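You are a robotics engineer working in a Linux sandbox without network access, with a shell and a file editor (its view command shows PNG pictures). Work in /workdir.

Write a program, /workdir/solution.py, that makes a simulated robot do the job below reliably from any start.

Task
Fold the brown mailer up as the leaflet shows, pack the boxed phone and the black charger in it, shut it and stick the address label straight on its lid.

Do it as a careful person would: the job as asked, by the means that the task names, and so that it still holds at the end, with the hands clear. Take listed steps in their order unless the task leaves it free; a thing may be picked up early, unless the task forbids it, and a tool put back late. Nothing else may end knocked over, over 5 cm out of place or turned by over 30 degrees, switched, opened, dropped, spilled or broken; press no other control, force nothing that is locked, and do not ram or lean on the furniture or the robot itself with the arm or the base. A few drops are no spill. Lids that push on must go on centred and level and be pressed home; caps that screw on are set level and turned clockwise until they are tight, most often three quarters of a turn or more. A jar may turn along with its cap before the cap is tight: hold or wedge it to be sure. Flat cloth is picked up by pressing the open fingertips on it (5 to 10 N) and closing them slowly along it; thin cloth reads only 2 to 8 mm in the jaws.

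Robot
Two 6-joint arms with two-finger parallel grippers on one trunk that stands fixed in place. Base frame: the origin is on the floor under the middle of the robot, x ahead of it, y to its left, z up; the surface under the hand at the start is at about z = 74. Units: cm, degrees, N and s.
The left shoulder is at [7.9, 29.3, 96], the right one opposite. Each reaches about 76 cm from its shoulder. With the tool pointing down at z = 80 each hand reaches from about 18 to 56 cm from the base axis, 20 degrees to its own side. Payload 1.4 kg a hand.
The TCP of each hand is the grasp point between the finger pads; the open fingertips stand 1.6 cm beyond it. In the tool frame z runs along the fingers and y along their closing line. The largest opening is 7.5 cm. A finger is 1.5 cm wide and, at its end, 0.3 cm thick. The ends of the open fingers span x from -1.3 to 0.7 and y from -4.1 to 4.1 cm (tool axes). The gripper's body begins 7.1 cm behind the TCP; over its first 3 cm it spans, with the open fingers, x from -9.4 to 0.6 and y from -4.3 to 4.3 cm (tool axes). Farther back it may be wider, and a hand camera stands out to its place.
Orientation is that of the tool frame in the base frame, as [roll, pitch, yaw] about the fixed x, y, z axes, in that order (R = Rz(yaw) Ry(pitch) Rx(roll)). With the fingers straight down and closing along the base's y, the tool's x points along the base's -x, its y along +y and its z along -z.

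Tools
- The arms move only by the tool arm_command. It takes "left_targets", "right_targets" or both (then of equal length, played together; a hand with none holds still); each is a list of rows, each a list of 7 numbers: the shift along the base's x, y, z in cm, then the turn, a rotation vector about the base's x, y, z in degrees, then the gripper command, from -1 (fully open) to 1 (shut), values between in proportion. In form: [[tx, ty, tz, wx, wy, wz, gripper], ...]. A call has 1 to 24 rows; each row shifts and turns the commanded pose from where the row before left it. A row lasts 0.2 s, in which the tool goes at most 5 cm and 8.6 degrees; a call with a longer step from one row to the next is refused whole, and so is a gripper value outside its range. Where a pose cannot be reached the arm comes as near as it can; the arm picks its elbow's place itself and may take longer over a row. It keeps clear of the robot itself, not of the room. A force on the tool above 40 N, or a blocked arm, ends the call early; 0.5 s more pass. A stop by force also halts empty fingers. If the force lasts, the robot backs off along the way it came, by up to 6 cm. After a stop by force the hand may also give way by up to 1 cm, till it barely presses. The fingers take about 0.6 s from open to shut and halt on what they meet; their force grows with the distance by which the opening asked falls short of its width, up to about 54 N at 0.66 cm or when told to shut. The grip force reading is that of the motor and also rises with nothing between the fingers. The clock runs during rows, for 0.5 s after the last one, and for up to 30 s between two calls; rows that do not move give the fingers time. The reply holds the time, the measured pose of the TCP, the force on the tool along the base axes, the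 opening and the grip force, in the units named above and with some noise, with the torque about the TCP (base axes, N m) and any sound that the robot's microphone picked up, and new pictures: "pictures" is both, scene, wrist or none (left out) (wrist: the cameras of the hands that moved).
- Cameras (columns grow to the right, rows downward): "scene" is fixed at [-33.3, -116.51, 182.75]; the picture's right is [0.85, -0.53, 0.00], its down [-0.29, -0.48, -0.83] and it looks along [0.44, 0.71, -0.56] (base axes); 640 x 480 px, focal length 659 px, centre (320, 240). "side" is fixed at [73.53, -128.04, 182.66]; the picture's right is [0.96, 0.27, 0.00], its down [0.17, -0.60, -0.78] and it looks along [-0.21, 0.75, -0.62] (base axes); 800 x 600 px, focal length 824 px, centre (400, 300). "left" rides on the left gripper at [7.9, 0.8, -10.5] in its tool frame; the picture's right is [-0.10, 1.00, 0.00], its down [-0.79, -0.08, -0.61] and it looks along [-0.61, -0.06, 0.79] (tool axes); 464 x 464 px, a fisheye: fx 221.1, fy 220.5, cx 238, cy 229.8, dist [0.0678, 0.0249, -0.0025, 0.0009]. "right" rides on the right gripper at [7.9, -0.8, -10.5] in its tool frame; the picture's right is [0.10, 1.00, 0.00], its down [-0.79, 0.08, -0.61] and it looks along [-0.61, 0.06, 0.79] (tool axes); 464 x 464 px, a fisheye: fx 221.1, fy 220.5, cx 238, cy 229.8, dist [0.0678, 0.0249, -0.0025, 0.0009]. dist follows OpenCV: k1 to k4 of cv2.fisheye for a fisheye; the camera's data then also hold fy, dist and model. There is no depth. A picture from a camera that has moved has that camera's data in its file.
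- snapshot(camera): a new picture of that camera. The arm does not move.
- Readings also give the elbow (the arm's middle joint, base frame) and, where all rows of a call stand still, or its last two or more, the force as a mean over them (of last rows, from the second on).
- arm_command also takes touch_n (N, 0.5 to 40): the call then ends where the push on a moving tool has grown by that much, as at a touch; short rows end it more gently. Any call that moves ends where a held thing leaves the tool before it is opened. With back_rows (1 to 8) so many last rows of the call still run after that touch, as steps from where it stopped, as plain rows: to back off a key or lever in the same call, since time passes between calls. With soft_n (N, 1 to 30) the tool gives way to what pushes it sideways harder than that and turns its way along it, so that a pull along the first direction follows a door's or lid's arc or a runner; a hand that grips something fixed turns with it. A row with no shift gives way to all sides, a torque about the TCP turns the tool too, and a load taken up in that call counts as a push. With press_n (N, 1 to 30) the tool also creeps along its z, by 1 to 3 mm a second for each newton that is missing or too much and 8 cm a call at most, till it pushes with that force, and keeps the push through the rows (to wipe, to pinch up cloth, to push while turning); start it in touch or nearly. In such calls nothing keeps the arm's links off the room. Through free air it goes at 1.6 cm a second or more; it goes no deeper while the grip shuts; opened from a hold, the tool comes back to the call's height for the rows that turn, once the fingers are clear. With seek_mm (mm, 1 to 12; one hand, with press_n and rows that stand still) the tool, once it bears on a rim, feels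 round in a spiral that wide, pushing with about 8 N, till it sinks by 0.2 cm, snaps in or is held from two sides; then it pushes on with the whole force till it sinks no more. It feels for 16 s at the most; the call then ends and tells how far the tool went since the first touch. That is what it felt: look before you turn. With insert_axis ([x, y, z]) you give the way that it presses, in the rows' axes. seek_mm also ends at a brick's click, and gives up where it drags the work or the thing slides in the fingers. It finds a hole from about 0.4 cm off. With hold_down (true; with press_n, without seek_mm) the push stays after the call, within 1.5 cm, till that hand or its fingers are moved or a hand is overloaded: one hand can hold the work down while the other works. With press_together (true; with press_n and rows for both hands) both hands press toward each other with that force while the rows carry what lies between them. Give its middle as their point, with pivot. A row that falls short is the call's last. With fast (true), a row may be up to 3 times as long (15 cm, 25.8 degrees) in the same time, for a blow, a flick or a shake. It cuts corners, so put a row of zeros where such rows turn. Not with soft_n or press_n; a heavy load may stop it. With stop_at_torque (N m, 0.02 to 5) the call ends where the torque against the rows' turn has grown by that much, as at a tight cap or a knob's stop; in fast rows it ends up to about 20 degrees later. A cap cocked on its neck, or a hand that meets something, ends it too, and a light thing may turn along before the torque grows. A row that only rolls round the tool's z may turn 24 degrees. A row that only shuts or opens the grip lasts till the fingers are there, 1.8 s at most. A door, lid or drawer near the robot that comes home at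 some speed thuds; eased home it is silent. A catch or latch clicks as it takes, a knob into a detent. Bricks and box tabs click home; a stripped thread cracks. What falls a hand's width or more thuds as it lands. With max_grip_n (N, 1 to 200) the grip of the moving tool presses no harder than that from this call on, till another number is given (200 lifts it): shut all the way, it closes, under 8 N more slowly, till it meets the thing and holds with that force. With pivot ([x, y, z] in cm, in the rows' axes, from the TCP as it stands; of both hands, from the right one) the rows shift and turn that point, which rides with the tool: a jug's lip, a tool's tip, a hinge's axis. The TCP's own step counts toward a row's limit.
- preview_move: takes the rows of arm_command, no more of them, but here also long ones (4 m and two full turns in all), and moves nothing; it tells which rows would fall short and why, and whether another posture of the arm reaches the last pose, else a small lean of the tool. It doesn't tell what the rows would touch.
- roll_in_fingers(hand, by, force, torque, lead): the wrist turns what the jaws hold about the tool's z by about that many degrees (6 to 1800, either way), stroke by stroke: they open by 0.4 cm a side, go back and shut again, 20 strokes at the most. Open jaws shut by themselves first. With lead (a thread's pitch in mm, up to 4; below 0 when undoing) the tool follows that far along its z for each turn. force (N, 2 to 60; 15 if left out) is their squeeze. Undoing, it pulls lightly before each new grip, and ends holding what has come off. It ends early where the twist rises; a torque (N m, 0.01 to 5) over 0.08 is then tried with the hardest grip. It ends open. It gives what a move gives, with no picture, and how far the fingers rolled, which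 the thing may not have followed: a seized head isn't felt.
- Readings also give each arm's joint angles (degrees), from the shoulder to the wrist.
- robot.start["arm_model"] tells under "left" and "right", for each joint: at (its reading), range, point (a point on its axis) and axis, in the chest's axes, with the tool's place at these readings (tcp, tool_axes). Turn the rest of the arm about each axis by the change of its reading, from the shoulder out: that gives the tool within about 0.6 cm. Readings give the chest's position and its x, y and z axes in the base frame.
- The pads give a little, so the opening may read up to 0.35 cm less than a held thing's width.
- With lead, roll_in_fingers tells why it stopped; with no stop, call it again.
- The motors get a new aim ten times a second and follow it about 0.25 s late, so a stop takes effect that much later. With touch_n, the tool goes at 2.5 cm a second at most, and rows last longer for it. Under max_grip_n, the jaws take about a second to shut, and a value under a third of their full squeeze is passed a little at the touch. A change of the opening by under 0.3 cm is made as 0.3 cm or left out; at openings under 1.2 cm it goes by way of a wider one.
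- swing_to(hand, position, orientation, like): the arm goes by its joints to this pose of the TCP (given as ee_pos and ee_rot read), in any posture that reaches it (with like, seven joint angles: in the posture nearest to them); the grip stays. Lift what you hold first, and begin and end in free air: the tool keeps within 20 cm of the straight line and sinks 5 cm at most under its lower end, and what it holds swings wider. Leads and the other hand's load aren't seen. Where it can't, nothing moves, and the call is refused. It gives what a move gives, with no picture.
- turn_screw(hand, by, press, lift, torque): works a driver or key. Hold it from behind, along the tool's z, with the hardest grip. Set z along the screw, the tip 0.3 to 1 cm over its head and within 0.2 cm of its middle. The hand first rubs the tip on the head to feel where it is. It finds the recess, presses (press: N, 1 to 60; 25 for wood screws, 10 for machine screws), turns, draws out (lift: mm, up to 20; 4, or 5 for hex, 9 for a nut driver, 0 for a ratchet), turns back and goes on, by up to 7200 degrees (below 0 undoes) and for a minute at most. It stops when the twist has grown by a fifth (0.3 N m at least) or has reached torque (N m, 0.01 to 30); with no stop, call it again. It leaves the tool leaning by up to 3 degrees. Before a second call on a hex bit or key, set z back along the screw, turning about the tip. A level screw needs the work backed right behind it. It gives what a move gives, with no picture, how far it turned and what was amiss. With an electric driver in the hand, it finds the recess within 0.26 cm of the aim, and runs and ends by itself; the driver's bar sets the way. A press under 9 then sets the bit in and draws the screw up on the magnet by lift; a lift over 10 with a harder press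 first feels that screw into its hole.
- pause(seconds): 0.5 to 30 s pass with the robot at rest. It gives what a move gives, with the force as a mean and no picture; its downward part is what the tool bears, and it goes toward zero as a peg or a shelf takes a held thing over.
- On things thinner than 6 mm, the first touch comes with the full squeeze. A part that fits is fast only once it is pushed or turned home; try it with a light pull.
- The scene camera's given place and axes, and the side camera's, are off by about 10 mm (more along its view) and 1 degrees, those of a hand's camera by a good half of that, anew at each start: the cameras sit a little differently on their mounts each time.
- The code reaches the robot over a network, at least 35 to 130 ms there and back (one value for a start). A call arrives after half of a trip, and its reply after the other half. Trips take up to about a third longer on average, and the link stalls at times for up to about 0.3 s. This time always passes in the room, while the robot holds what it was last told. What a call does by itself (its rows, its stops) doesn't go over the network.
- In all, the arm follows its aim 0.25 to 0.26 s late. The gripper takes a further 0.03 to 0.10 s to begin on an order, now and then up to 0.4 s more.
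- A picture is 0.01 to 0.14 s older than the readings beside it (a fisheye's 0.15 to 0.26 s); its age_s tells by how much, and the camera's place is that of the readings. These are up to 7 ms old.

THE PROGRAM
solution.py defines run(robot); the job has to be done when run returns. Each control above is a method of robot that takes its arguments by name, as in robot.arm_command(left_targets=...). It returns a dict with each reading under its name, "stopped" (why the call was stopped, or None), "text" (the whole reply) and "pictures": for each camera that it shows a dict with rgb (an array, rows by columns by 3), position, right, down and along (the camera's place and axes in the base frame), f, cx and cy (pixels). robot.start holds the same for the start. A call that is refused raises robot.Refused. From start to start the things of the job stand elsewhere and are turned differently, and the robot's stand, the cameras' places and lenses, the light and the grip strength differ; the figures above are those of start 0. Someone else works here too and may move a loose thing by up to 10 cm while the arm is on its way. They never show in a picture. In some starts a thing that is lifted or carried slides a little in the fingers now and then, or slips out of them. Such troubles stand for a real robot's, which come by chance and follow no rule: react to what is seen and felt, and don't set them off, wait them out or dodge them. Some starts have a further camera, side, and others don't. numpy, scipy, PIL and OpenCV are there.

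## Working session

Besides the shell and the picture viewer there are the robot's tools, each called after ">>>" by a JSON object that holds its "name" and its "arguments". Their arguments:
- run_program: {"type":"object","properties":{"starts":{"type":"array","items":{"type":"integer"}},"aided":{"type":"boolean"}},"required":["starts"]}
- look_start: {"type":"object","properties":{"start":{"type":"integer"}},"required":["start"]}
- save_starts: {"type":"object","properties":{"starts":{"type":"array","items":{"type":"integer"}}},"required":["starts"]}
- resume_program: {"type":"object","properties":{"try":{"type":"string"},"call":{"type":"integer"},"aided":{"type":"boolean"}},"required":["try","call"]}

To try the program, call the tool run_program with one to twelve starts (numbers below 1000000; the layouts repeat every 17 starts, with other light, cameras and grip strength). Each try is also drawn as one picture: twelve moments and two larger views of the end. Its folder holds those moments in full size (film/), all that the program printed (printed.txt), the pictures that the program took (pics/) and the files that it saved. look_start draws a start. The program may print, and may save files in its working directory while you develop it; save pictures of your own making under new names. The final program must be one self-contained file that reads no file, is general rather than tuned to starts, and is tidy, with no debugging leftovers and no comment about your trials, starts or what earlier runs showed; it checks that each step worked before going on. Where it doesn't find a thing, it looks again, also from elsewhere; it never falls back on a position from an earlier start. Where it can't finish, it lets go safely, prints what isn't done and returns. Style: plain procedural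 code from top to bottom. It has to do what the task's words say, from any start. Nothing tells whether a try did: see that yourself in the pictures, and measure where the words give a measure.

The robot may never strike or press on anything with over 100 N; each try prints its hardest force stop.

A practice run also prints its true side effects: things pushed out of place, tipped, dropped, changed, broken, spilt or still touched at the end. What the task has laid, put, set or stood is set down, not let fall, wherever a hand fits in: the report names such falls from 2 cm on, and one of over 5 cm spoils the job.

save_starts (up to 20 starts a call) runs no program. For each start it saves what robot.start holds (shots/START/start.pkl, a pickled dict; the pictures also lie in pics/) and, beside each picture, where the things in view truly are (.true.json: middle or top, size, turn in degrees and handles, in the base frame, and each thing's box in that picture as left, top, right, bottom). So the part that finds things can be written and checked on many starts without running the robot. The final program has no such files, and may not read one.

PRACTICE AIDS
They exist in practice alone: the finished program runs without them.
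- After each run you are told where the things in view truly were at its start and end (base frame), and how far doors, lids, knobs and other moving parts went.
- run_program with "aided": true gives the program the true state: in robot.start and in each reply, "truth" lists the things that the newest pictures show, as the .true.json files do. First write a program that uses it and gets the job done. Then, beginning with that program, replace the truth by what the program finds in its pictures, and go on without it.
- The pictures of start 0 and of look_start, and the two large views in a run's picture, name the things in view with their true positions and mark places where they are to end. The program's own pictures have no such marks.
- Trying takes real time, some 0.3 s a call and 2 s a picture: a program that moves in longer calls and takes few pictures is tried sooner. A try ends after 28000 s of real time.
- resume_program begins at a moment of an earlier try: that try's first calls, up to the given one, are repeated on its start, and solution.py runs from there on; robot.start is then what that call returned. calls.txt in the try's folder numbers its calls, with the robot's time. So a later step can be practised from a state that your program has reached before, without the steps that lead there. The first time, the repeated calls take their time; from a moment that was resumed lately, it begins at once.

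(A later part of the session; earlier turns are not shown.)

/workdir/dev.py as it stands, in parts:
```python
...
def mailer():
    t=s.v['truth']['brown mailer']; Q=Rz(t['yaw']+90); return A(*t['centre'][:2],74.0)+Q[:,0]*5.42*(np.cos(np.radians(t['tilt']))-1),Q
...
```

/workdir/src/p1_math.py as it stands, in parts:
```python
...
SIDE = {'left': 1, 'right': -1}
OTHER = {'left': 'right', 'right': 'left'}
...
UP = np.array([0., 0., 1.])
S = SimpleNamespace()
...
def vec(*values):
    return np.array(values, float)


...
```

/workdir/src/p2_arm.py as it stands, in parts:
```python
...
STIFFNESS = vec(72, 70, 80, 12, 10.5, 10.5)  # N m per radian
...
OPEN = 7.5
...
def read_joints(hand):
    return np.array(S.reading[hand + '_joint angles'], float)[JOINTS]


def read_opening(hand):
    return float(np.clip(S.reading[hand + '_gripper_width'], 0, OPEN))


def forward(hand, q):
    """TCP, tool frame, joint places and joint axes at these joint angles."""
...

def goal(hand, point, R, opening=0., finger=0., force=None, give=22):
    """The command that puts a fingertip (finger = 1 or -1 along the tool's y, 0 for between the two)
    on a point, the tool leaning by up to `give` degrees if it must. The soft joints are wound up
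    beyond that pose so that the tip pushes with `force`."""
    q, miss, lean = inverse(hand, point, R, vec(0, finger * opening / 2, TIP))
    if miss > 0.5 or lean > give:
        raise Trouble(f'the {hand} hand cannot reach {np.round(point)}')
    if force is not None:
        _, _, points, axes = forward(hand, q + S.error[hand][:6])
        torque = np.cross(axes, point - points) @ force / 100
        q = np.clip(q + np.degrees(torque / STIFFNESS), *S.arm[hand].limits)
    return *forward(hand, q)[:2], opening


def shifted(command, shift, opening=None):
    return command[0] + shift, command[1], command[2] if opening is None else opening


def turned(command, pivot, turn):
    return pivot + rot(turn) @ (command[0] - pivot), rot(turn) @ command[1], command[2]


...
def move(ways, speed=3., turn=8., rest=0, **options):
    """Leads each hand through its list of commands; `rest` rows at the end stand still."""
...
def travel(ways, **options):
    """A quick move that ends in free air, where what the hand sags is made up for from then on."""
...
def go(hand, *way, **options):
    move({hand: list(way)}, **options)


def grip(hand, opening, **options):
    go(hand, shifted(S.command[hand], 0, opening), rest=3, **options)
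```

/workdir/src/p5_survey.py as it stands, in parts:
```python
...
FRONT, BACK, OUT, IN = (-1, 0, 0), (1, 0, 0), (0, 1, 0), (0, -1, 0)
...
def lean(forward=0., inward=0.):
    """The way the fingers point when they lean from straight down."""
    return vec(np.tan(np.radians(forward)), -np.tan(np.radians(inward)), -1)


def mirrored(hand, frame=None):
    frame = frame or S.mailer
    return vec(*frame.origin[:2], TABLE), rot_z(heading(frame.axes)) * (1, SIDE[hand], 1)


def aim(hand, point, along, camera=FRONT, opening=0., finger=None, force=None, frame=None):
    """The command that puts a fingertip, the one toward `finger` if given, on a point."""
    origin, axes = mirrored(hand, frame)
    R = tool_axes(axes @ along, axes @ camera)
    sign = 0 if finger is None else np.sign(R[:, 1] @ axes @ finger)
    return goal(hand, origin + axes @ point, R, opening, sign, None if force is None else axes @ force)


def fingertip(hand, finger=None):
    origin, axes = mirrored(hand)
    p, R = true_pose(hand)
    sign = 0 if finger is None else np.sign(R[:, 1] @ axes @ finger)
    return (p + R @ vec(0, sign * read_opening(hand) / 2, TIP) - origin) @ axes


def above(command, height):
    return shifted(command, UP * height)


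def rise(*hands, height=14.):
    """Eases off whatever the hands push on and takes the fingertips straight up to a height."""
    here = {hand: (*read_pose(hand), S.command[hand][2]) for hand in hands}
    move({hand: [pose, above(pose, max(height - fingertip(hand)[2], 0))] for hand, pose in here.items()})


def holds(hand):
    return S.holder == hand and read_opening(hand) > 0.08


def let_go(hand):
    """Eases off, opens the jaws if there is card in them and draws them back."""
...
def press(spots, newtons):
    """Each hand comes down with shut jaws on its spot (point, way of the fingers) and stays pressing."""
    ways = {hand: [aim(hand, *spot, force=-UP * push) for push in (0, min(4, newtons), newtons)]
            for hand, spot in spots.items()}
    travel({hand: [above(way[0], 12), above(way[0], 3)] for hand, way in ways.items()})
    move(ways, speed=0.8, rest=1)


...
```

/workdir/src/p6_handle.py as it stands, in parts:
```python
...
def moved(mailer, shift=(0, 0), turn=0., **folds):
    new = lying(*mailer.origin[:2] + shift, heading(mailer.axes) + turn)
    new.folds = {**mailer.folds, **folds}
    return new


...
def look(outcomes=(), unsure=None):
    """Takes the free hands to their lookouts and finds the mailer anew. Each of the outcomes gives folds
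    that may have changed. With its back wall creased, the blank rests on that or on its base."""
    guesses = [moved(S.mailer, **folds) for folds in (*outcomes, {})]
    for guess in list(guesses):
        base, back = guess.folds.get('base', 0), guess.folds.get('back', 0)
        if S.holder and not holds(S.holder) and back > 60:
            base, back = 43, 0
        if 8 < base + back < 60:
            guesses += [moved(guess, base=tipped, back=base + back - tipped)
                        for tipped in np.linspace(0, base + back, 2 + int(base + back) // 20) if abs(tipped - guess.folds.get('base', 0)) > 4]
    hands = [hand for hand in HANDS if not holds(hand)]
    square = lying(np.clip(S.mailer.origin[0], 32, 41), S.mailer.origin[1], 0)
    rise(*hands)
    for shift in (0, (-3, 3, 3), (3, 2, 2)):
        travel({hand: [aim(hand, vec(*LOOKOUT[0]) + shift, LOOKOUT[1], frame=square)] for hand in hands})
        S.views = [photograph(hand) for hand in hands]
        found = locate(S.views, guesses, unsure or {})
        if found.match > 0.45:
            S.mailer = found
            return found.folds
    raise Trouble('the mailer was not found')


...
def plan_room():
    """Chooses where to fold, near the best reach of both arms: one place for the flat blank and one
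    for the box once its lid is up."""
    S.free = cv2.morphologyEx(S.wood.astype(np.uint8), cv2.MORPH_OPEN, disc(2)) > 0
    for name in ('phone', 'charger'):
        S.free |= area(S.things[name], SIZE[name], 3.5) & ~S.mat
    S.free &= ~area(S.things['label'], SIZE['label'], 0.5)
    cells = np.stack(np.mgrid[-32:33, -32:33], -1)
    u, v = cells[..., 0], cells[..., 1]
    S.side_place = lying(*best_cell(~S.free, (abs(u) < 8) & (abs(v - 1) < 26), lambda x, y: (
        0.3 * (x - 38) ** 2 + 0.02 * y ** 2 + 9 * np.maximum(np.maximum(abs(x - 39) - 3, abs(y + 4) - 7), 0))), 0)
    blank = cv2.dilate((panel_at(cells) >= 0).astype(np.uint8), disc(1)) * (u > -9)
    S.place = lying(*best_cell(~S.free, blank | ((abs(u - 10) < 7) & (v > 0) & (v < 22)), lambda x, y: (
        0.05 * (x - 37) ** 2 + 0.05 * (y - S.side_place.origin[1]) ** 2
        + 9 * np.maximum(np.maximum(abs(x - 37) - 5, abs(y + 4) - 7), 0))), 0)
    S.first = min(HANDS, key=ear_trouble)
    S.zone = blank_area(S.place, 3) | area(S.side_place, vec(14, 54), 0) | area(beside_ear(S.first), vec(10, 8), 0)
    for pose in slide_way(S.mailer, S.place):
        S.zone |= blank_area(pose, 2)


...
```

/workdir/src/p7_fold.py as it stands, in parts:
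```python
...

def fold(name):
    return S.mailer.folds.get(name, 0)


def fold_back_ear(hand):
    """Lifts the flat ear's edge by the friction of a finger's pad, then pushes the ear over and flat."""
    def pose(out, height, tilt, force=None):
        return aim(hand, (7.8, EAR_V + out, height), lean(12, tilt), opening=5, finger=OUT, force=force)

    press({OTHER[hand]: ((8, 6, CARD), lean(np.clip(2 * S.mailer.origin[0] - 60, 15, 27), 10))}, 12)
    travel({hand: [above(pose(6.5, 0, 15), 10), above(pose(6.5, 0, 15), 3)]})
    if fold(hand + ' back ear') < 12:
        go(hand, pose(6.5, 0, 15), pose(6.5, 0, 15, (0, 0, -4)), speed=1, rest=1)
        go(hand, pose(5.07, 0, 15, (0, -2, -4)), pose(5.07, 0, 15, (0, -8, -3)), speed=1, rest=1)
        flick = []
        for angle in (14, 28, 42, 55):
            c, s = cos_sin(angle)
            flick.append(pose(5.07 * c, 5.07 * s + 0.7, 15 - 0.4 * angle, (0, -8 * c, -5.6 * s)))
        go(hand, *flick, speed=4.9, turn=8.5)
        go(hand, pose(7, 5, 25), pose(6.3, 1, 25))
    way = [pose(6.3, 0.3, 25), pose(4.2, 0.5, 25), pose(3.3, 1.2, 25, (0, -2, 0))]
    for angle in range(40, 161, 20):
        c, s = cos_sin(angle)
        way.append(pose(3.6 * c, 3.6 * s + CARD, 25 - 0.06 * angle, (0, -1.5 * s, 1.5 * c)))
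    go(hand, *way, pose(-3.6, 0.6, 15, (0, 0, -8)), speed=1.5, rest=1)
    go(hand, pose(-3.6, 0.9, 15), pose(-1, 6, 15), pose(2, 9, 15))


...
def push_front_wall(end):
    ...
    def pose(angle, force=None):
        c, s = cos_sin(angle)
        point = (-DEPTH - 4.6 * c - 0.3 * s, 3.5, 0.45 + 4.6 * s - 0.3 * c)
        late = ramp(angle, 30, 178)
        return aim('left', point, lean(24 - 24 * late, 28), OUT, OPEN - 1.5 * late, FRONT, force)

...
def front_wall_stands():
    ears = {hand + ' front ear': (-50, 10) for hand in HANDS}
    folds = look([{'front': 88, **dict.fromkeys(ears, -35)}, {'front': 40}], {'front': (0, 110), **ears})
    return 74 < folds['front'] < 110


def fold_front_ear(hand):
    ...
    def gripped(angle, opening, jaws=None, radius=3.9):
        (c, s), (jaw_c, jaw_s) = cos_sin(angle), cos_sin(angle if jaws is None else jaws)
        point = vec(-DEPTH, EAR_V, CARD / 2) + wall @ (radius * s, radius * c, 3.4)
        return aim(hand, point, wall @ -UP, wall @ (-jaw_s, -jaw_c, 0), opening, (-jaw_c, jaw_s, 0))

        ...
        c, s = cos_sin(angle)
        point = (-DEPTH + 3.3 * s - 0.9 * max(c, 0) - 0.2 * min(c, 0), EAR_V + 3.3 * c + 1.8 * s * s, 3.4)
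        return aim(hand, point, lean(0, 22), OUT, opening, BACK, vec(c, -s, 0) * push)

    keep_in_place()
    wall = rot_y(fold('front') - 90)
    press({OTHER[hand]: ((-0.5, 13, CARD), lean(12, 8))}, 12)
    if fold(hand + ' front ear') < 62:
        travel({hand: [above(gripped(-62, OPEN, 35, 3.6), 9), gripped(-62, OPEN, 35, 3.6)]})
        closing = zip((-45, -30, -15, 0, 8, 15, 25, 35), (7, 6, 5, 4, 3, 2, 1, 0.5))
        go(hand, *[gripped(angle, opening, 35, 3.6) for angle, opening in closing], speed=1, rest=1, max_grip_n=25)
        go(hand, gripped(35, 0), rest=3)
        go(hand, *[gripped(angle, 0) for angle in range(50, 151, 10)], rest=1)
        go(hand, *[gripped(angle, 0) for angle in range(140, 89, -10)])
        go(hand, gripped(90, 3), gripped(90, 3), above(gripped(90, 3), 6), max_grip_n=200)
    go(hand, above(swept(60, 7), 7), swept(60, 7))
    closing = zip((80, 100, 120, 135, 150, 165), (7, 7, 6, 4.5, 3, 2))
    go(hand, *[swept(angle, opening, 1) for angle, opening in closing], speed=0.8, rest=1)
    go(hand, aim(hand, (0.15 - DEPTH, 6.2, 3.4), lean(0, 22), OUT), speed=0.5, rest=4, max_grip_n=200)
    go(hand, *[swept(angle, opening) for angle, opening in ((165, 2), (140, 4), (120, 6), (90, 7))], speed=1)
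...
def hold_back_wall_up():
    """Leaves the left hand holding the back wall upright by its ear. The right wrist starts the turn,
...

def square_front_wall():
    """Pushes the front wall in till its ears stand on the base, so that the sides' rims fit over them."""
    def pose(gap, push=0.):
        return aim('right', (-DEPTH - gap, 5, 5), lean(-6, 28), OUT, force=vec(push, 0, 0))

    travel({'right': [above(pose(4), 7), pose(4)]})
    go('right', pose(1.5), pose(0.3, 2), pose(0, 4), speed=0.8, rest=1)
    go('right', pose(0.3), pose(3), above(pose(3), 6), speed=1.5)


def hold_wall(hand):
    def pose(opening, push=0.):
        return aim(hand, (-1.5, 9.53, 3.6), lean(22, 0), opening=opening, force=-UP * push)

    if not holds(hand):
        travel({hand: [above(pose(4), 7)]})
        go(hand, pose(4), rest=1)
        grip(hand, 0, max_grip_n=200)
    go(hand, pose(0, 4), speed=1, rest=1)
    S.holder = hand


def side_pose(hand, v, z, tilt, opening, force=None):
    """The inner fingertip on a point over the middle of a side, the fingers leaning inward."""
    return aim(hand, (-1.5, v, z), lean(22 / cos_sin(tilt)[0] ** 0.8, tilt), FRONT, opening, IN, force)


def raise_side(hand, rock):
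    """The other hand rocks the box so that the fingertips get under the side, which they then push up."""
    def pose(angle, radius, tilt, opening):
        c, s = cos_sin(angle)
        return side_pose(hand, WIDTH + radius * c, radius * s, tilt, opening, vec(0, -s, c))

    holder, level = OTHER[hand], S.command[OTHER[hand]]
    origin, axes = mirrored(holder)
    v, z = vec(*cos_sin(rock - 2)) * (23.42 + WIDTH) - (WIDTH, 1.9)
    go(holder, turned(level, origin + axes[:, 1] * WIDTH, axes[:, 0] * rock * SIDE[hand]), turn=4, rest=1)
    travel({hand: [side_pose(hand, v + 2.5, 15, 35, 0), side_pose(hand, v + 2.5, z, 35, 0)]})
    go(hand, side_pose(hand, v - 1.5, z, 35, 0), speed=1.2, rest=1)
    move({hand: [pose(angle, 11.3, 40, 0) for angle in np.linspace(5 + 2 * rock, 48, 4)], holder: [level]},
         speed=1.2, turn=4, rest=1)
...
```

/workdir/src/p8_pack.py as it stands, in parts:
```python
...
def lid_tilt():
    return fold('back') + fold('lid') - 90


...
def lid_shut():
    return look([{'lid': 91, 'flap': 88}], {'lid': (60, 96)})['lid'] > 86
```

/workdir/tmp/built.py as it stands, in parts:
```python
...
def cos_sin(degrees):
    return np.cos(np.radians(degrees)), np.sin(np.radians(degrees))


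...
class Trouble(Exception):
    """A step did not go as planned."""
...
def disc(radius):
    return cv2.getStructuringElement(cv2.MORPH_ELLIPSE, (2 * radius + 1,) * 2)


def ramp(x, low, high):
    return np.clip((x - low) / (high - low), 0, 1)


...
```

View /workdir/tmp/a.png

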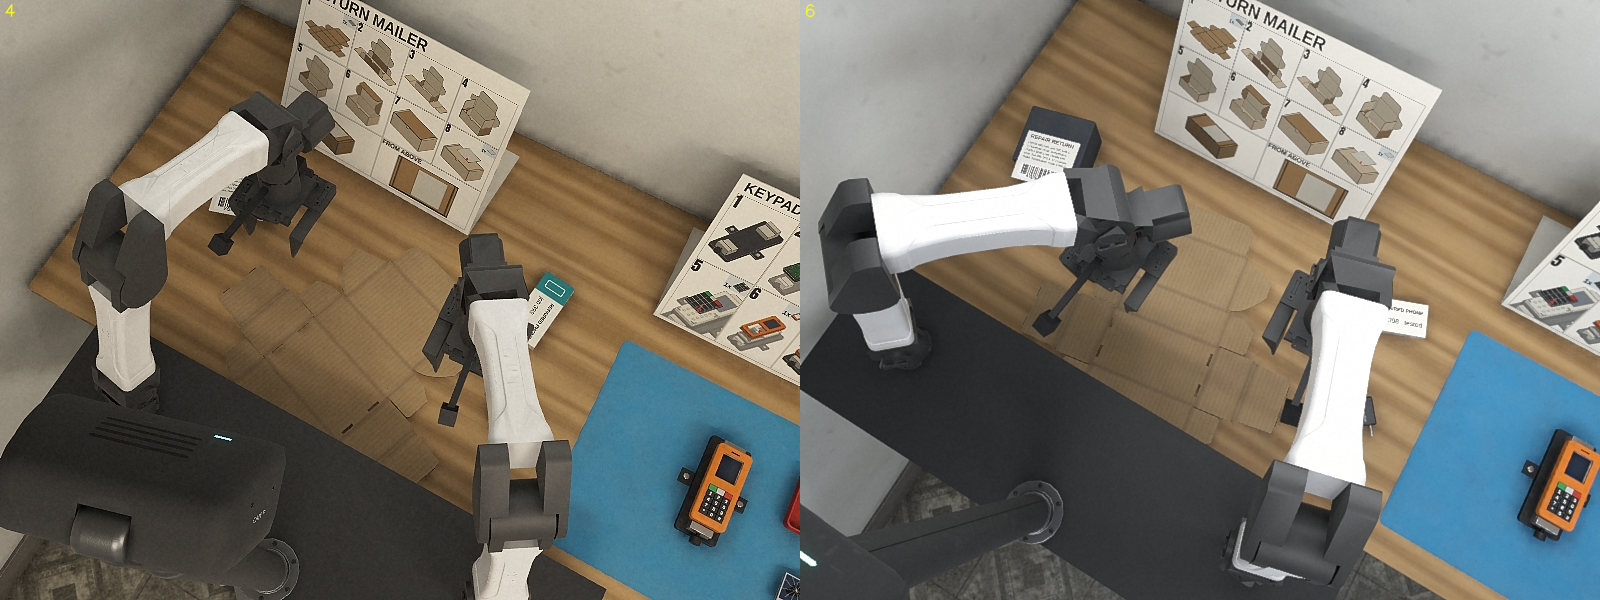

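```bash
cd /workdir && cp -r src tmp/src_112 && python - <<'E'
import re
def sub(path,a,b,n=1):
    s=open(path).read(); assert s.count(a)>=1,(path,a); assert n==0 or s.count(a)==n,(path,a,s.count(a)); open(path,'w').write(s.replace(a,b))
p='src/p2_arm.py'
sub(p,'''def goal(hand, point, R, opening=0., finger=0., force=None, give=22):''','''def wound_up(hand, q, point, force):
    """The joint angles to ask for so that the soft arm stands at q and pushes on a point with a force."""
    _, _, points, axes = forward(hand, q + S.error[hand][:6])
    torque = np.cross(axes, point - points) @ force / 100
    return np.clip(q + np.degrees(torque / STIFFNESS), *S.arm[hand].limits)


def goal(hand, point, R, opening=0., finger=0., force=None, give=22):''')
sub(p,'''    if force is not None:
        _, _, points, axes = forward(hand, q + S.error[hand][:6])
        torque = np.cross(axes, point - points) @ force / 100
        q = np.clip(q + np.degrees(torque / STIFFNESS), *S.arm[hand].limits)
    return *forward(hand, q)[:2], opening
''','''    return *forward(hand, q if force is None else wound_up(hand, q, point, force))[:2], opening


def bearing_on(hand, point, force):
    """The hand's command, changed so that what it holds pushes on a point with that much more force."""
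    q, (p, R, opening) = read_joints(hand), S.command[hand]
    now, then = forward(hand, q), forward(hand, wound_up(hand, q, point, force))
    return p + then[0] - now[0], then[1] @ now[1].T @ R, opening
''')
sub(p,'''    """The command that puts a fingertip (finger = 1 or -1 along the tool's y, 0 for between the two)
    on a point, the tool leaning by up to `give` degrees if it must. The soft joints are wound up
    beyond that pose so that the tip pushes with `force`."""''','''    """The command that puts a fingertip (finger = 1 or -1 along the tool's y, 0 for between the two)
    on a point, pushing with `force`. The tool leans by up to `give` degrees if it must."""''')
p='src/p6_handle.py'
sub(p,'''        if S.holder and not holds(S.holder) and back > 60:''','''        if back > 60 and not S.locked and not holds('left'):''')
sub(p,'''disc(1)) * (u > -9)''','''disc(1)) * (u > -9) * (u < 28)''')
sub(p,'''np.maximum(abs(x - 37) - 5, abs(y + 4) - 7)''','''np.maximum(abs(x - 37.5) - 4.5, abs(y + 4) - 7)''')
p='src/p7_fold.py'
sub(p,'''    press({OTHER[hand]: ((8, 6, CARD), lean(np.clip(2 * S.mailer.origin[0] - 60, 15, 27), 10))}, 12)''',
'''    origin, axes = mirrored(OTHER[hand])
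    reach = np.linalg.norm((origin + axes @ (8, 6, 0) - S.arm[OTHER[hand]].points[0])[:2])
    press({OTHER[hand]: ((8, 6, CARD), lean(np.clip(1.6 * (reach - 41), 15, 38), 10))}, 12)''')
sub(p,'''        late = ramp(angle, 30, 178)
        return aim('left', point, lean(24 - 24 * late, 28), OUT, OPEN - 1.5 * late, FRONT, force)''',
'''        return aim('left', point, lean(24 * ramp(angle, 178, 30), 28), OUT, OPEN - 1.5 * ramp(angle, 60, 110), FRONT, force)''')
sub(p,'''    return 74 < folds['front'] < 110''','''    return 80 < folds['front'] < 110''')
sub(p,'''        travel({hand: [above(gripped(-62, OPEN, 35, 3.6), 9), gripped(-62, OPEN, 35, 3.6)]})
        closing = zip((-45, -30, -15, 0, 8, 15, 25, 35), (7, 6, 5, 4, 3, 2, 1, 0.5))
        go(hand, *[gripped(angle, opening, 35, 3.6) for angle, opening in closing], speed=1, rest=1, max_grip_n=25)
''','''        closing = [gripped(angle, opening, 35, 3.6) for angle, opening in zip(
            (-62, -45, -30, -15, 0, 8, 15, 25, 35), (OPEN, 7, 6, 5, 4, 3, 2, 1, 0.5))]
        clear = shifted(closing[0], closing[0][1][:, 0] * 1.8)
        travel({hand: [above(clear, 9), above(clear, 4)]})
        go(hand, clear, speed=1.5)
        go(hand, *closing, speed=1, rest=1, max_grip_n=25)
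''')
s=open(p).read()
i=s.index('def square_front_wall'); 
s=s[:i]+'''def square_front_wall():
    """Pushes the front wall in till its ears stand on the base, so that the sides' rims fit over them."""
    def pose(gap):
        return aim('right', (-DEPTH - gap, 5, 5), lean(-6, 28), OUT)

    travel({'right': [above(pose(4), 7), pose(4)]})
    go('right', pose(1.5), pose(-0.1), speed=0.8, rest=1)
    go('right', pose(3), above(pose(3), 6), speed=1.5)


def astride(hand, z, opening, v=9.5, push=0.):
    """Jaws round a side wall, clear of both the front wall and the lid."""
    return aim(hand, (SIDE_U, v, z), lean(SIDE_LEAN, 0), opening=opening, force=-UP * push)


def hold_wall(hand):
    if not holds(hand):
        travel({hand: [above(astride(hand, 3.6, 4), 7)]})
        go(hand, astride(hand, 3.6, 4), rest=1)
        grip(hand, 0, max_grip_n=200)
    go(hand, astride(hand, 3.6, 0, push=4), speed=1, rest=1)
    S.holder = hand


def side_pose(hand, v, z, tilt, opening, force=None):
    """The inner fingertip on a point over the middle of a side, the fingers leaning inward."""
    return aim(hand, (SIDE_U, v, z), lean(SIDE_LEAN / cos_sin(tilt)[0] ** 0.8, tilt), FRONT, opening, IN, force)


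def raise_side(hand, rock):
    """The other hand rocks the box so that the fingertips get under the side, which they then push up
    while the box is borne down again."""
    def pose(angle, radius, tilt, opening):
        c, s = cos_sin(angle)
        return side_pose(hand, WIDTH + radius * c, radius * s, tilt, opening, vec(0, -s, c))

    holder = OTHER[hand]
    origin, axes = mirrored(holder)
    v, z = vec(*cos_sin(rock - 2)) * (23.42 + WIDTH) - (WIDTH, 1.9)
    rise(hand)
    travel({hand: [side_pose(hand, v + 2.5, 16, 35, 0)]})
    level, height = bearing_on(holder, origin + axes @ (2, -WIDTH, 0), -UP * 4), fingertip(holder)[2]
    go(holder, turned(S.command[holder], origin + axes[:, 1] * WIDTH, axes[:, 0] * rock * SIDE[hand]), turn=4, rest=1)
    if fingertip(holder)[2] < height - 0.8:
        S.holder = None
        raise Trouble('the box slipped in the fingers')
    travel({hand: [side_pose(hand, v + 2.5, z, 35, 0)]})
    go(hand, side_pose(hand, v - 1.5, z, 35, 0), speed=1.2, rest=1)
    move({hand: [pose(angle, 11.3, 40, 0) for angle in np.linspace(5 + 2 * rock, 48, 4)], holder: [level]},
         speed=1.2, turn=4, rest=1)
    go(hand, pose(58, 11.3, 48, 3.5), pose(74, 10.9, 52, 6), speed=1.2)


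def roll_side(hand):
    """Rolls the side's outer half in over the ears while the outer finger backs the wall. The inner finger
    first draws the narrow rim over, then rides up so that the tabs clear the base."""
    def pose(angle, radius, tilt, push, pull=0.):
        c, s = cos_sin(angle)
        v, z = 9.5 + radius * c + 0.45 * s, 6.65 + radius * s - 0.45 * c
        return side_pose(hand, v, z, tilt, min(7, (10.2 - v) / cos_sin(tilt)[0] + 5 * ramp(angle, 150, 100)),
                         vec(0, -s, c) * push + vec(0, c, s) * pull)

    S.heard = ''
    go(hand, pose(100, 4.3, 55, 2), pose(120, 4, 55, 3), pose(135, 3.8, 52, 3), pose(150, 3.8, 46, 3),
       pose(165, 4, 40, 3), pose(180, 4.5, 32, 3, 1), speed=1.2, rest=1)
    if np.linalg.norm(S.reading[hand + '_contact_force']) > 11:
        raise Trouble(f'the {hand} side does not roll over')
    go(hand, pose(195, 5.2, 22, 2, 1), pose(210, 5.7, 12, 1.5), pose(225, 5.7, 5, 1, -1), pose(240, 5.6, 0, 0, -2),
       speed=0.8, rest=1, max_grip_n=200)


def clicked():
    return S.heard.count('click') > 1


def lock_side(hand):
    """Pinches the rolled wall flat, then pushes down and slackens the grip: the sliding fingers drag
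    the tabs into their slots."""
    for slack in (0, 0.05, -0.05, 0, 0.1, -0.1):
        if read_opening(hand) > 1.15:
            go(hand, astride(hand, 1.3, 2.8, 8.7), astride(hand, 1.4, 1.9, 9.1), astride(hand, 1.7, 0), speed=0.2, rest=4)
        else:
            go(hand, astride(hand, 2.6, 1.3), speed=1, rest=2)
            grip(hand, 0)
        thickness = read_opening(hand)
        if thickness < 0.5:
            raise Trouble(f'the {hand} side is not in the fingers')
        if not clicked() and thickness < 1.15:
            go(hand, astride(hand, 0.6, 0), speed=1, rest=1)
            go(hand, astride(hand, 0.6, thickness + slack), rest=4)
        if clicked():
            break


def fold_side(hand):
    if hand == 'right':
        hold_back_wall_up()
        square_front_wall()
    else:
        hold_wall('right')
    if fold(hand + ' wall') > 75 and fold(hand + ' liner') > 85:
        travel({hand: [above(astride(hand, 3.6, 4), 7)]})
        go(hand, astride(hand, 3.6, 4), rest=1, max_grip_n=200)
    else:
        raise_side(hand, {'right': 9, 'left': 20}[hand])
        roll_side(hand)
    lock_side(hand)
    let_go(hand)


def side_locked(hand):
    """A side whose tabs are not in their slots springs back."""
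    wall, rim, liner = (f'{hand} {part}' for part in ('wall', 'rim', 'liner'))
    locked = {wall: 90, rim: 82, liner: 98, 'front': 88, 'back': 88, hand + ' front ear': 90, hand + ' back ear': 90}
    outcomes = [locked, {wall: 50, rim: 45, liner: 60}, {wall: 40, rim: 4, liner: 4}]
    if look(outcomes, {wall: (0, 95)})[wall] < 75 or not clicked():
        return False
    S.mailer = moved(S.mailer, **locked)
    S.locked |= {name for name in locked if hand in name}
    let_go(OTHER[hand])
    return True
'''
s=s.replace('''def fold(name):''','''SIDE_U, SIDE_LEAN = -0.7, 26


def fold(name):''')
open(p,'w').write(s)
p='src/p8_pack.py'
sub(p,'''    return look([{'lid': 91, 'flap': 88}], {'lid': (60, 96)})['lid'] > 86''','''    look([{'lid': 91, 'flap': 88}], {'lid': (60, 96)})
    return lid_tilt() > 84''')
E
sed -n 60,100p dry.py | cut -c1-220; cat tmp/dry9.py | cut -c1-200
```

```text
    return m
patch('locate',loc)
def setup(x,y,yaw=0):
    f=Fake(); set_up(f); S.reading=f.reply(); S.command={h:tuple(f.st[h]) for h in HANDS}; S.mailer=lying(x,y,yaw); S.place=lying(x,y,0); S.side_place=lying(max(x,37),y,0); S.first="right"; f.held=.2; W.clear(); return f
if __name__=='__main__':
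  for a in sys.argv[3:]:
    setup(*map(float,a.split(','))); i0=int(sys.argv[1])
    if i0>5: S.mailer.folds.update(base=17,back=0,front=85*(i0>7))
    for name,act,check in M.STEPS[i0:int(sys.argv[2])+1]:
        try: act(); check()
        except Trouble as e: print(a,name,'TROUBLE',e)
    print(a,'; '.join(f'{k[0]} {k[1]} {v}' for k,v in W.items()))
import sys; sys.path.insert(0,'/workdir')
from dry import *
L=[(36.8,4.6,23),(42.8,-1.6,-23),(29.8,4.7,-3),(29.4,2.7,-12),(25.9,9.7,-20),(27.6,.3,28),(24.9,-1.6,8),(28.9,8.1,19),(47,-.7,-24),(25.6,4.2,5),(28.7,-14.6,5),(45.9,8.8,-17),(25.9,6.7,-15),(29.6,-7.1,
B=[(35,45),(58,30),(40,27),(50,33),(46,38),(37,39),(44,31),(35,44),(57,34),(48,38),(32,34),(57,44),(40,47),(50,30),(36,49),(44,27),(36,36)]+[(40,55)]*9
L+=[(47,10,30),(47,-14,-30),(47,-14,30),(47,16,-30),(25,-14,-30),(25,16,30),(47,0,0),(25,0,-30)]
for i,a in enumerate(L):
    f=setup(*a); S.place=lying(37,0,0); t=''; S.things={'label':lying(*B[i],0)}; hand=min(HANDS,key=ear_trouble); c=[round(ear_trouble(h),1) for h in HANDS]
    try: fold_back_ear(hand); look(); slide_blank(hand)
    except Trouble as e: t='TROUBLE '+str(e)
    print(i,a,hand,c,t,'; '.join(f'{k[0].split(":")[1]} {k[1]} {v}' for k,v in W.items() if v>2 or 'lean' not in k[1])[:230])
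```

```bash
cd /workdir; ls; wc -l src/*.py; cat solution.py; cat harness.py
```

```text
__pycache__
build.py
dev.py
dry.py
harness.py
kin.py
lib.py
pics
resume_from
runs
shots
solution.py
src
start0
steps.py
tmp
   69 src/p1_math.py
  206 src/p2_arm.py
  274 src/p3_see.py
   91 src/p3b_find.py
  123 src/p4_calib.py
  112 src/p5_survey.py
  238 src/p6_handle.py
  350 src/p7_fold.py
  157 src/p8_pack.py
  175 src/p8b_label.py
   91 src/p9_main.py
 1886 total
import sys; sys.path.insert(0,'/workdir')
import harness
from harness import *
real_go=go
def slow(hand,*way,**k):
    u,_,z=fingertip('left',FRONT)
    if hand=='left' and u>-2.1 and z<4.3 and len(way)==1:
        D.film=True
        try:
            for r in rows_along(S.command[hand],list(way),0.25,2): real_go(hand,r)
        except Trouble: log(S.reading['text'][:1500]); raise
        return
    real_go(hand,*way,**k)
def run(robot):
    patch('go',slow)
    harness.run(robot, until=7, resume='112_start102')
# dev only: recorder + checkpoints around the program in src/
import sys,os,pickle,glob,traceback,importlib,time,json
sys.path[:0]=['/workdir/src','/workdir']
import numpy as np
np.set_printoptions(precision=2,suppress=True,linewidth=220,legacy='1.25')
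import p9_main as M, p4_calib, p2_arm
from p9_main import *
MODS=[m for k,m in sys.modules.items() if re.match(r'p\d\w?_',k)]
def patch(name,f):
    for m in MODS:
        if hasattr(m,name): setattr(m,name,f)
D=SimpleNamespace(n=0,truth={},step='',cam='side',film=False,views=0,split=None,also=None)
def log(*a):
    with open('log.txt','a') as f: print(*a,file=f)
def ab(n): return {'base':'tip','back':'bk','front':'fw','lid':'lid','flap':'flap'}.get(n) or ''.join(w[0] for w in n.replace('brown mailer ','').split())
def tstate(all=False):
    out={ab(k):round(t['now']) for k,t in D.truth.items() if 'now' in t and (all or abs(t['now'])>3)}
    m=D.truth.get('brown mailer'); s=f"M({m['centre'][0]},{m['centre'][1]},{m['yaw']+90:.0f},t{m['tilt']})" if m else ''
    if 'label' in D.step:
        l=D.truth.get('address label'); f=D.truth.get('label feeder',{}); a=m['yaw']+90
        rel=(vec(*l['centre'])-m['centre'])@rot_z(a)
        return s+f" lid={out.get('lid')} L{l['centre']} rel{rel[:2].round(1)} yaw{wrapped(l['yaw']+90-a):.0f} t{l['tilt']} z{l['foot_top_z']} fd{f.get('centre')}"
    return s+' '+' '.join(f'{k}={v}' for k,v in sorted(out.items()))
def where():
    fr=[x for x in traceback.extract_stack() if '/src/p' in x.filename and x.name not in('move','play','carry_out','go','grip','travel','photograph','<listcomp>','<dictcomp>','<genexpr>')]
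    return '>'.join(f'{x.name}:{x.lineno}' for x in fr[-2:])
BIG=('robot','views','reading','sightings','wood','mat','zone','free','arm','mount','places')
class Rec:
    def __init__(f,robot): f.r=robot; f.start=robot.start; f.Refused=robot.Refused; f.take(robot.start,0)
    def take(f,r,n=1):
        D.n+=n
        for t in r.get('truth') or []: D.truth[t['name']]=t
        return r
    def small(f):
        with open('small.pkl','ab') as g: pickle.dump((D.n,{k:v for k,v in vars(S).items() if k not in BIG},tstate()),g)
    def snapshot(f,camera):
        r=f.take(f.r.snapshot(camera=camera)); return r
    def pause(f,**k): return f.take(f.r.pause(**k))
    def preview_move(f,**k): D.n+=1; return f.r.preview_move(**k)
    def arm_command(f,**k):
        keys=[x for x in k if x.endswith('_targets')]; n=len(k[keys[0]])
        if D.film and D.split and where().endswith(tuple(D.split[1:])) and n>D.split[0]:
            for i in range(0,n,D.split[0]):
                r=f.arm_command(**{**k,**{x:k[x][i:i+D.split[0]] for x in keys}})
                if r['stopped']: break
            return r
        f.small()
        with open('rows.pkl','ab') as g: pickle.dump((D.n+1,k),g)
        film=D.film and not where().startswith(D.skip); r=f.take(f.r.arm_command(**k)); S.reading=r; out=[]
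        for h in HANDS:
            if h+'_targets' in k or film:
                t=fingertip(h) if hasattr(S,'mailer') else vec(0,0,0)
                out.append(f"{h[0].upper()}{t.round(1)} w{r[h+'_gripper_width']:.2f} g{r[h+'_grip_force']:.0f} F{np.round(r[h+'_contact_force']).astype(int)}".replace('  ',' '))
        short=[v for x,v in r.items() if 'out of reach' in x]; n=D.n
        if film: f.take(f.r.snapshot(camera=D.cam))
        if film and D.also: f.take(f.r.snapshot(camera=D.also))
        log(f'#{n}',where(),*out,r.get('heard') or '',('STOP '+r['stopped'][:90]) if r['stopped'] else '',('SHORT '+short[0]) if short else '',tstate() if film else '')
        return r
class Strict(Exception): pass
def checkpoint(index):
    D.marks[index]=(D.n,S.reading['time'],pickle.dumps(({k:v for k,v in vars(S).items() if k not in('robot','reading','views')},D.truth)))
    pickle.dump(D.marks,open('marks.pkl','wb'))
def run(robot,until=None,film=(),extra=None,resume=None,skip=('look','zzz'),keep=True,split=None,pre=None,at=None,lead=None,start=None):
    D.split=split; rec=Rec(robot); first=0; D.marks={}; D.skip=tuple(skip)
    D.cam='side' if robot.start['time']>0 or 'side' in robot.start['pictures'] else 'scene'
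    if robot.start['time']>0:
        t=robot.start['time']; cands=[]
        for p in sorted(glob.glob(f'/workdir/runs/{resume}*/marks.pkl')):
            marks=pickle.load(open(p,'rb')); cands+=[(abs(v[1]-t),k,marks) for k,v in marks.items()]
        e,first,marks=min(cands,key=lambda c:c[:2]); D.marks={k:v for k,v in marks.items() if k<first}
        if at:
            first=max(k for k,v in marks.items() if v[0]<=at); D.marks={k:v for k,v in marks.items() if k<=first}
        D.n=marks[first][0]; state,D.truth=pickle.loads(marks[first][2]); S.carried=None; S.locked=set(); vars(S).update(state); S.robot,S.reading=rec,robot.start
        if at:
            D.n=at; small={}; n=0; g=os.path.exists(os.path.dirname(p)+'/small.pkl') and open(os.path.dirname(p)+'/small.pkl','rb')
            while g:
                n,small,_=pickle.load(g)
                if n>=at: break
            vars(S).update(small); log('at',n); first=first+1 if start is None else start
        D.cam=getattr(S,'devcam','side'); log('resumed',first,round(e,2))
    else: set_up(rec); S.devcam=D.cam
    if pre: pre()
    if getattr(D,'strict',True) and robot.start['time']>0: patch('back_off',lambda:(_ for _ in ()).throw(Strict('strict')))
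    real_photo=p4_calib.photograph
    def photo(hand):
        snap=rec.snapshot; got={}
        def spy(camera): r=snap(camera); got.update(r['pictures'][camera]); return r
        rec.snapshot=spy; v=real_photo(hand); rec.snapshot=snap; v.n=D.n
        if keep:
            with open('views.pkl','ab') as f: pickle.dump((D.n,D.step,where(),hand,got,{k:x for k,x in S.reading.items() if k not in('pictures','text','truth','arm_model')},dict(S.error),getattr(S,'mailer',None),dict(D.truth)),f)
        return v
    patch('photograph',photo)
    if hasattr(M,'look'):
        real_look=M.look
        def look(*a,**k):
            t0=time.process_time(); r=real_look(*a,**k); m=S.mailer
            log(f"   LOOK {m.origin[0]:.1f},{m.origin[1]:.1f},{heading(m.axes):.0f} z{m.origin[2]-74:.1f} m{getattr(m,'match',0):.2f} {time.process_time()-t0:.0f}s",' '.join(f'{ab(k)}={v:.0f}' for k,v in sorted(m.folds.items()) if abs(v)>3),'| T',tstate()); return r
        patch('look',look)
    real_see=M.see_label
    def see(*a):
        l=real_see(*a); log('   LOOK label',*((round(l.match,2),(l.origin-S.lid.origin)@S.lid.axes,rotvec(S.lid.axes.T@l.axes).round(1)) if l else ['none']),'| T',tstate()); return l
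    patch('see_label',see)
    real_find=M.find
    def find(name,view):
        t=real_find(name,view); T=D.truth.get({'phone':'boxed phone','charger':'black charger','label':'address label'}[name],{})
        if D.step!='find the things': log('   LOOK find',name,round(t.score,2),t.origin[:2].round(1),round(heading(t.axes)),'| T',T.get('centre'),T.get('yaw'),T.get('tilt'))
        return t
    patch('find',find)
    real_plan=M.plan_room
    def plan():
        real_plan()
        for name,t in S.things.items():
            T=D.truth.get({'phone':'boxed phone','charger':'black charger','label':'address label'}[name],{}); log('   NOTE',name,round(getattr(t,'score',-1),2),t.origin[:2].round(1),round(heading(t.axes)),'| T',T.get('centre'),T.get('yaw'))
        log('   NOTE mailer',S.mailer.origin[:2].round(1),round(heading(S.mailer.axes)),len(S.sightings),S.first,'place',S.place.origin[:2],S.side_place.origin[:2],'| T',tstate())
    patch('plan_room',plan)
    M.print=lambda *a:(print(*a),log(*a))
    try:
        pickle.dump(D.marks,open('marks.pkl','wb'))
        if lead: D.film=bool(film); lead()
        for index,(name,act,check) in list(enumerate(M.STEPS))[first:]:
            S.reading=rec.take(robot.pause(seconds=.5))
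            D.step=name; checkpoint(index)
            if until is not None and index>until: break
            D.film=index in film; log(f'== {index} {name} @{D.n}'); t0=time.process_time(); ok=M.carry_out(name,act,check); log(f'   done cpu {time.process_time()-t0:.0f}s',tstate())
            if not ok: raise Trouble('failed four times')
        if extra: D.film=False; extra()
    except (Trouble,Strict,robot.Refused) as e:
        print('TROUBLE',D.step,e); log('TROUBLE',e,'|'.join(f'{x.name}:{x.lineno}' for x in traceback.extract_tb(e.__traceback__)))
    print('end',D.step,tstate())
```

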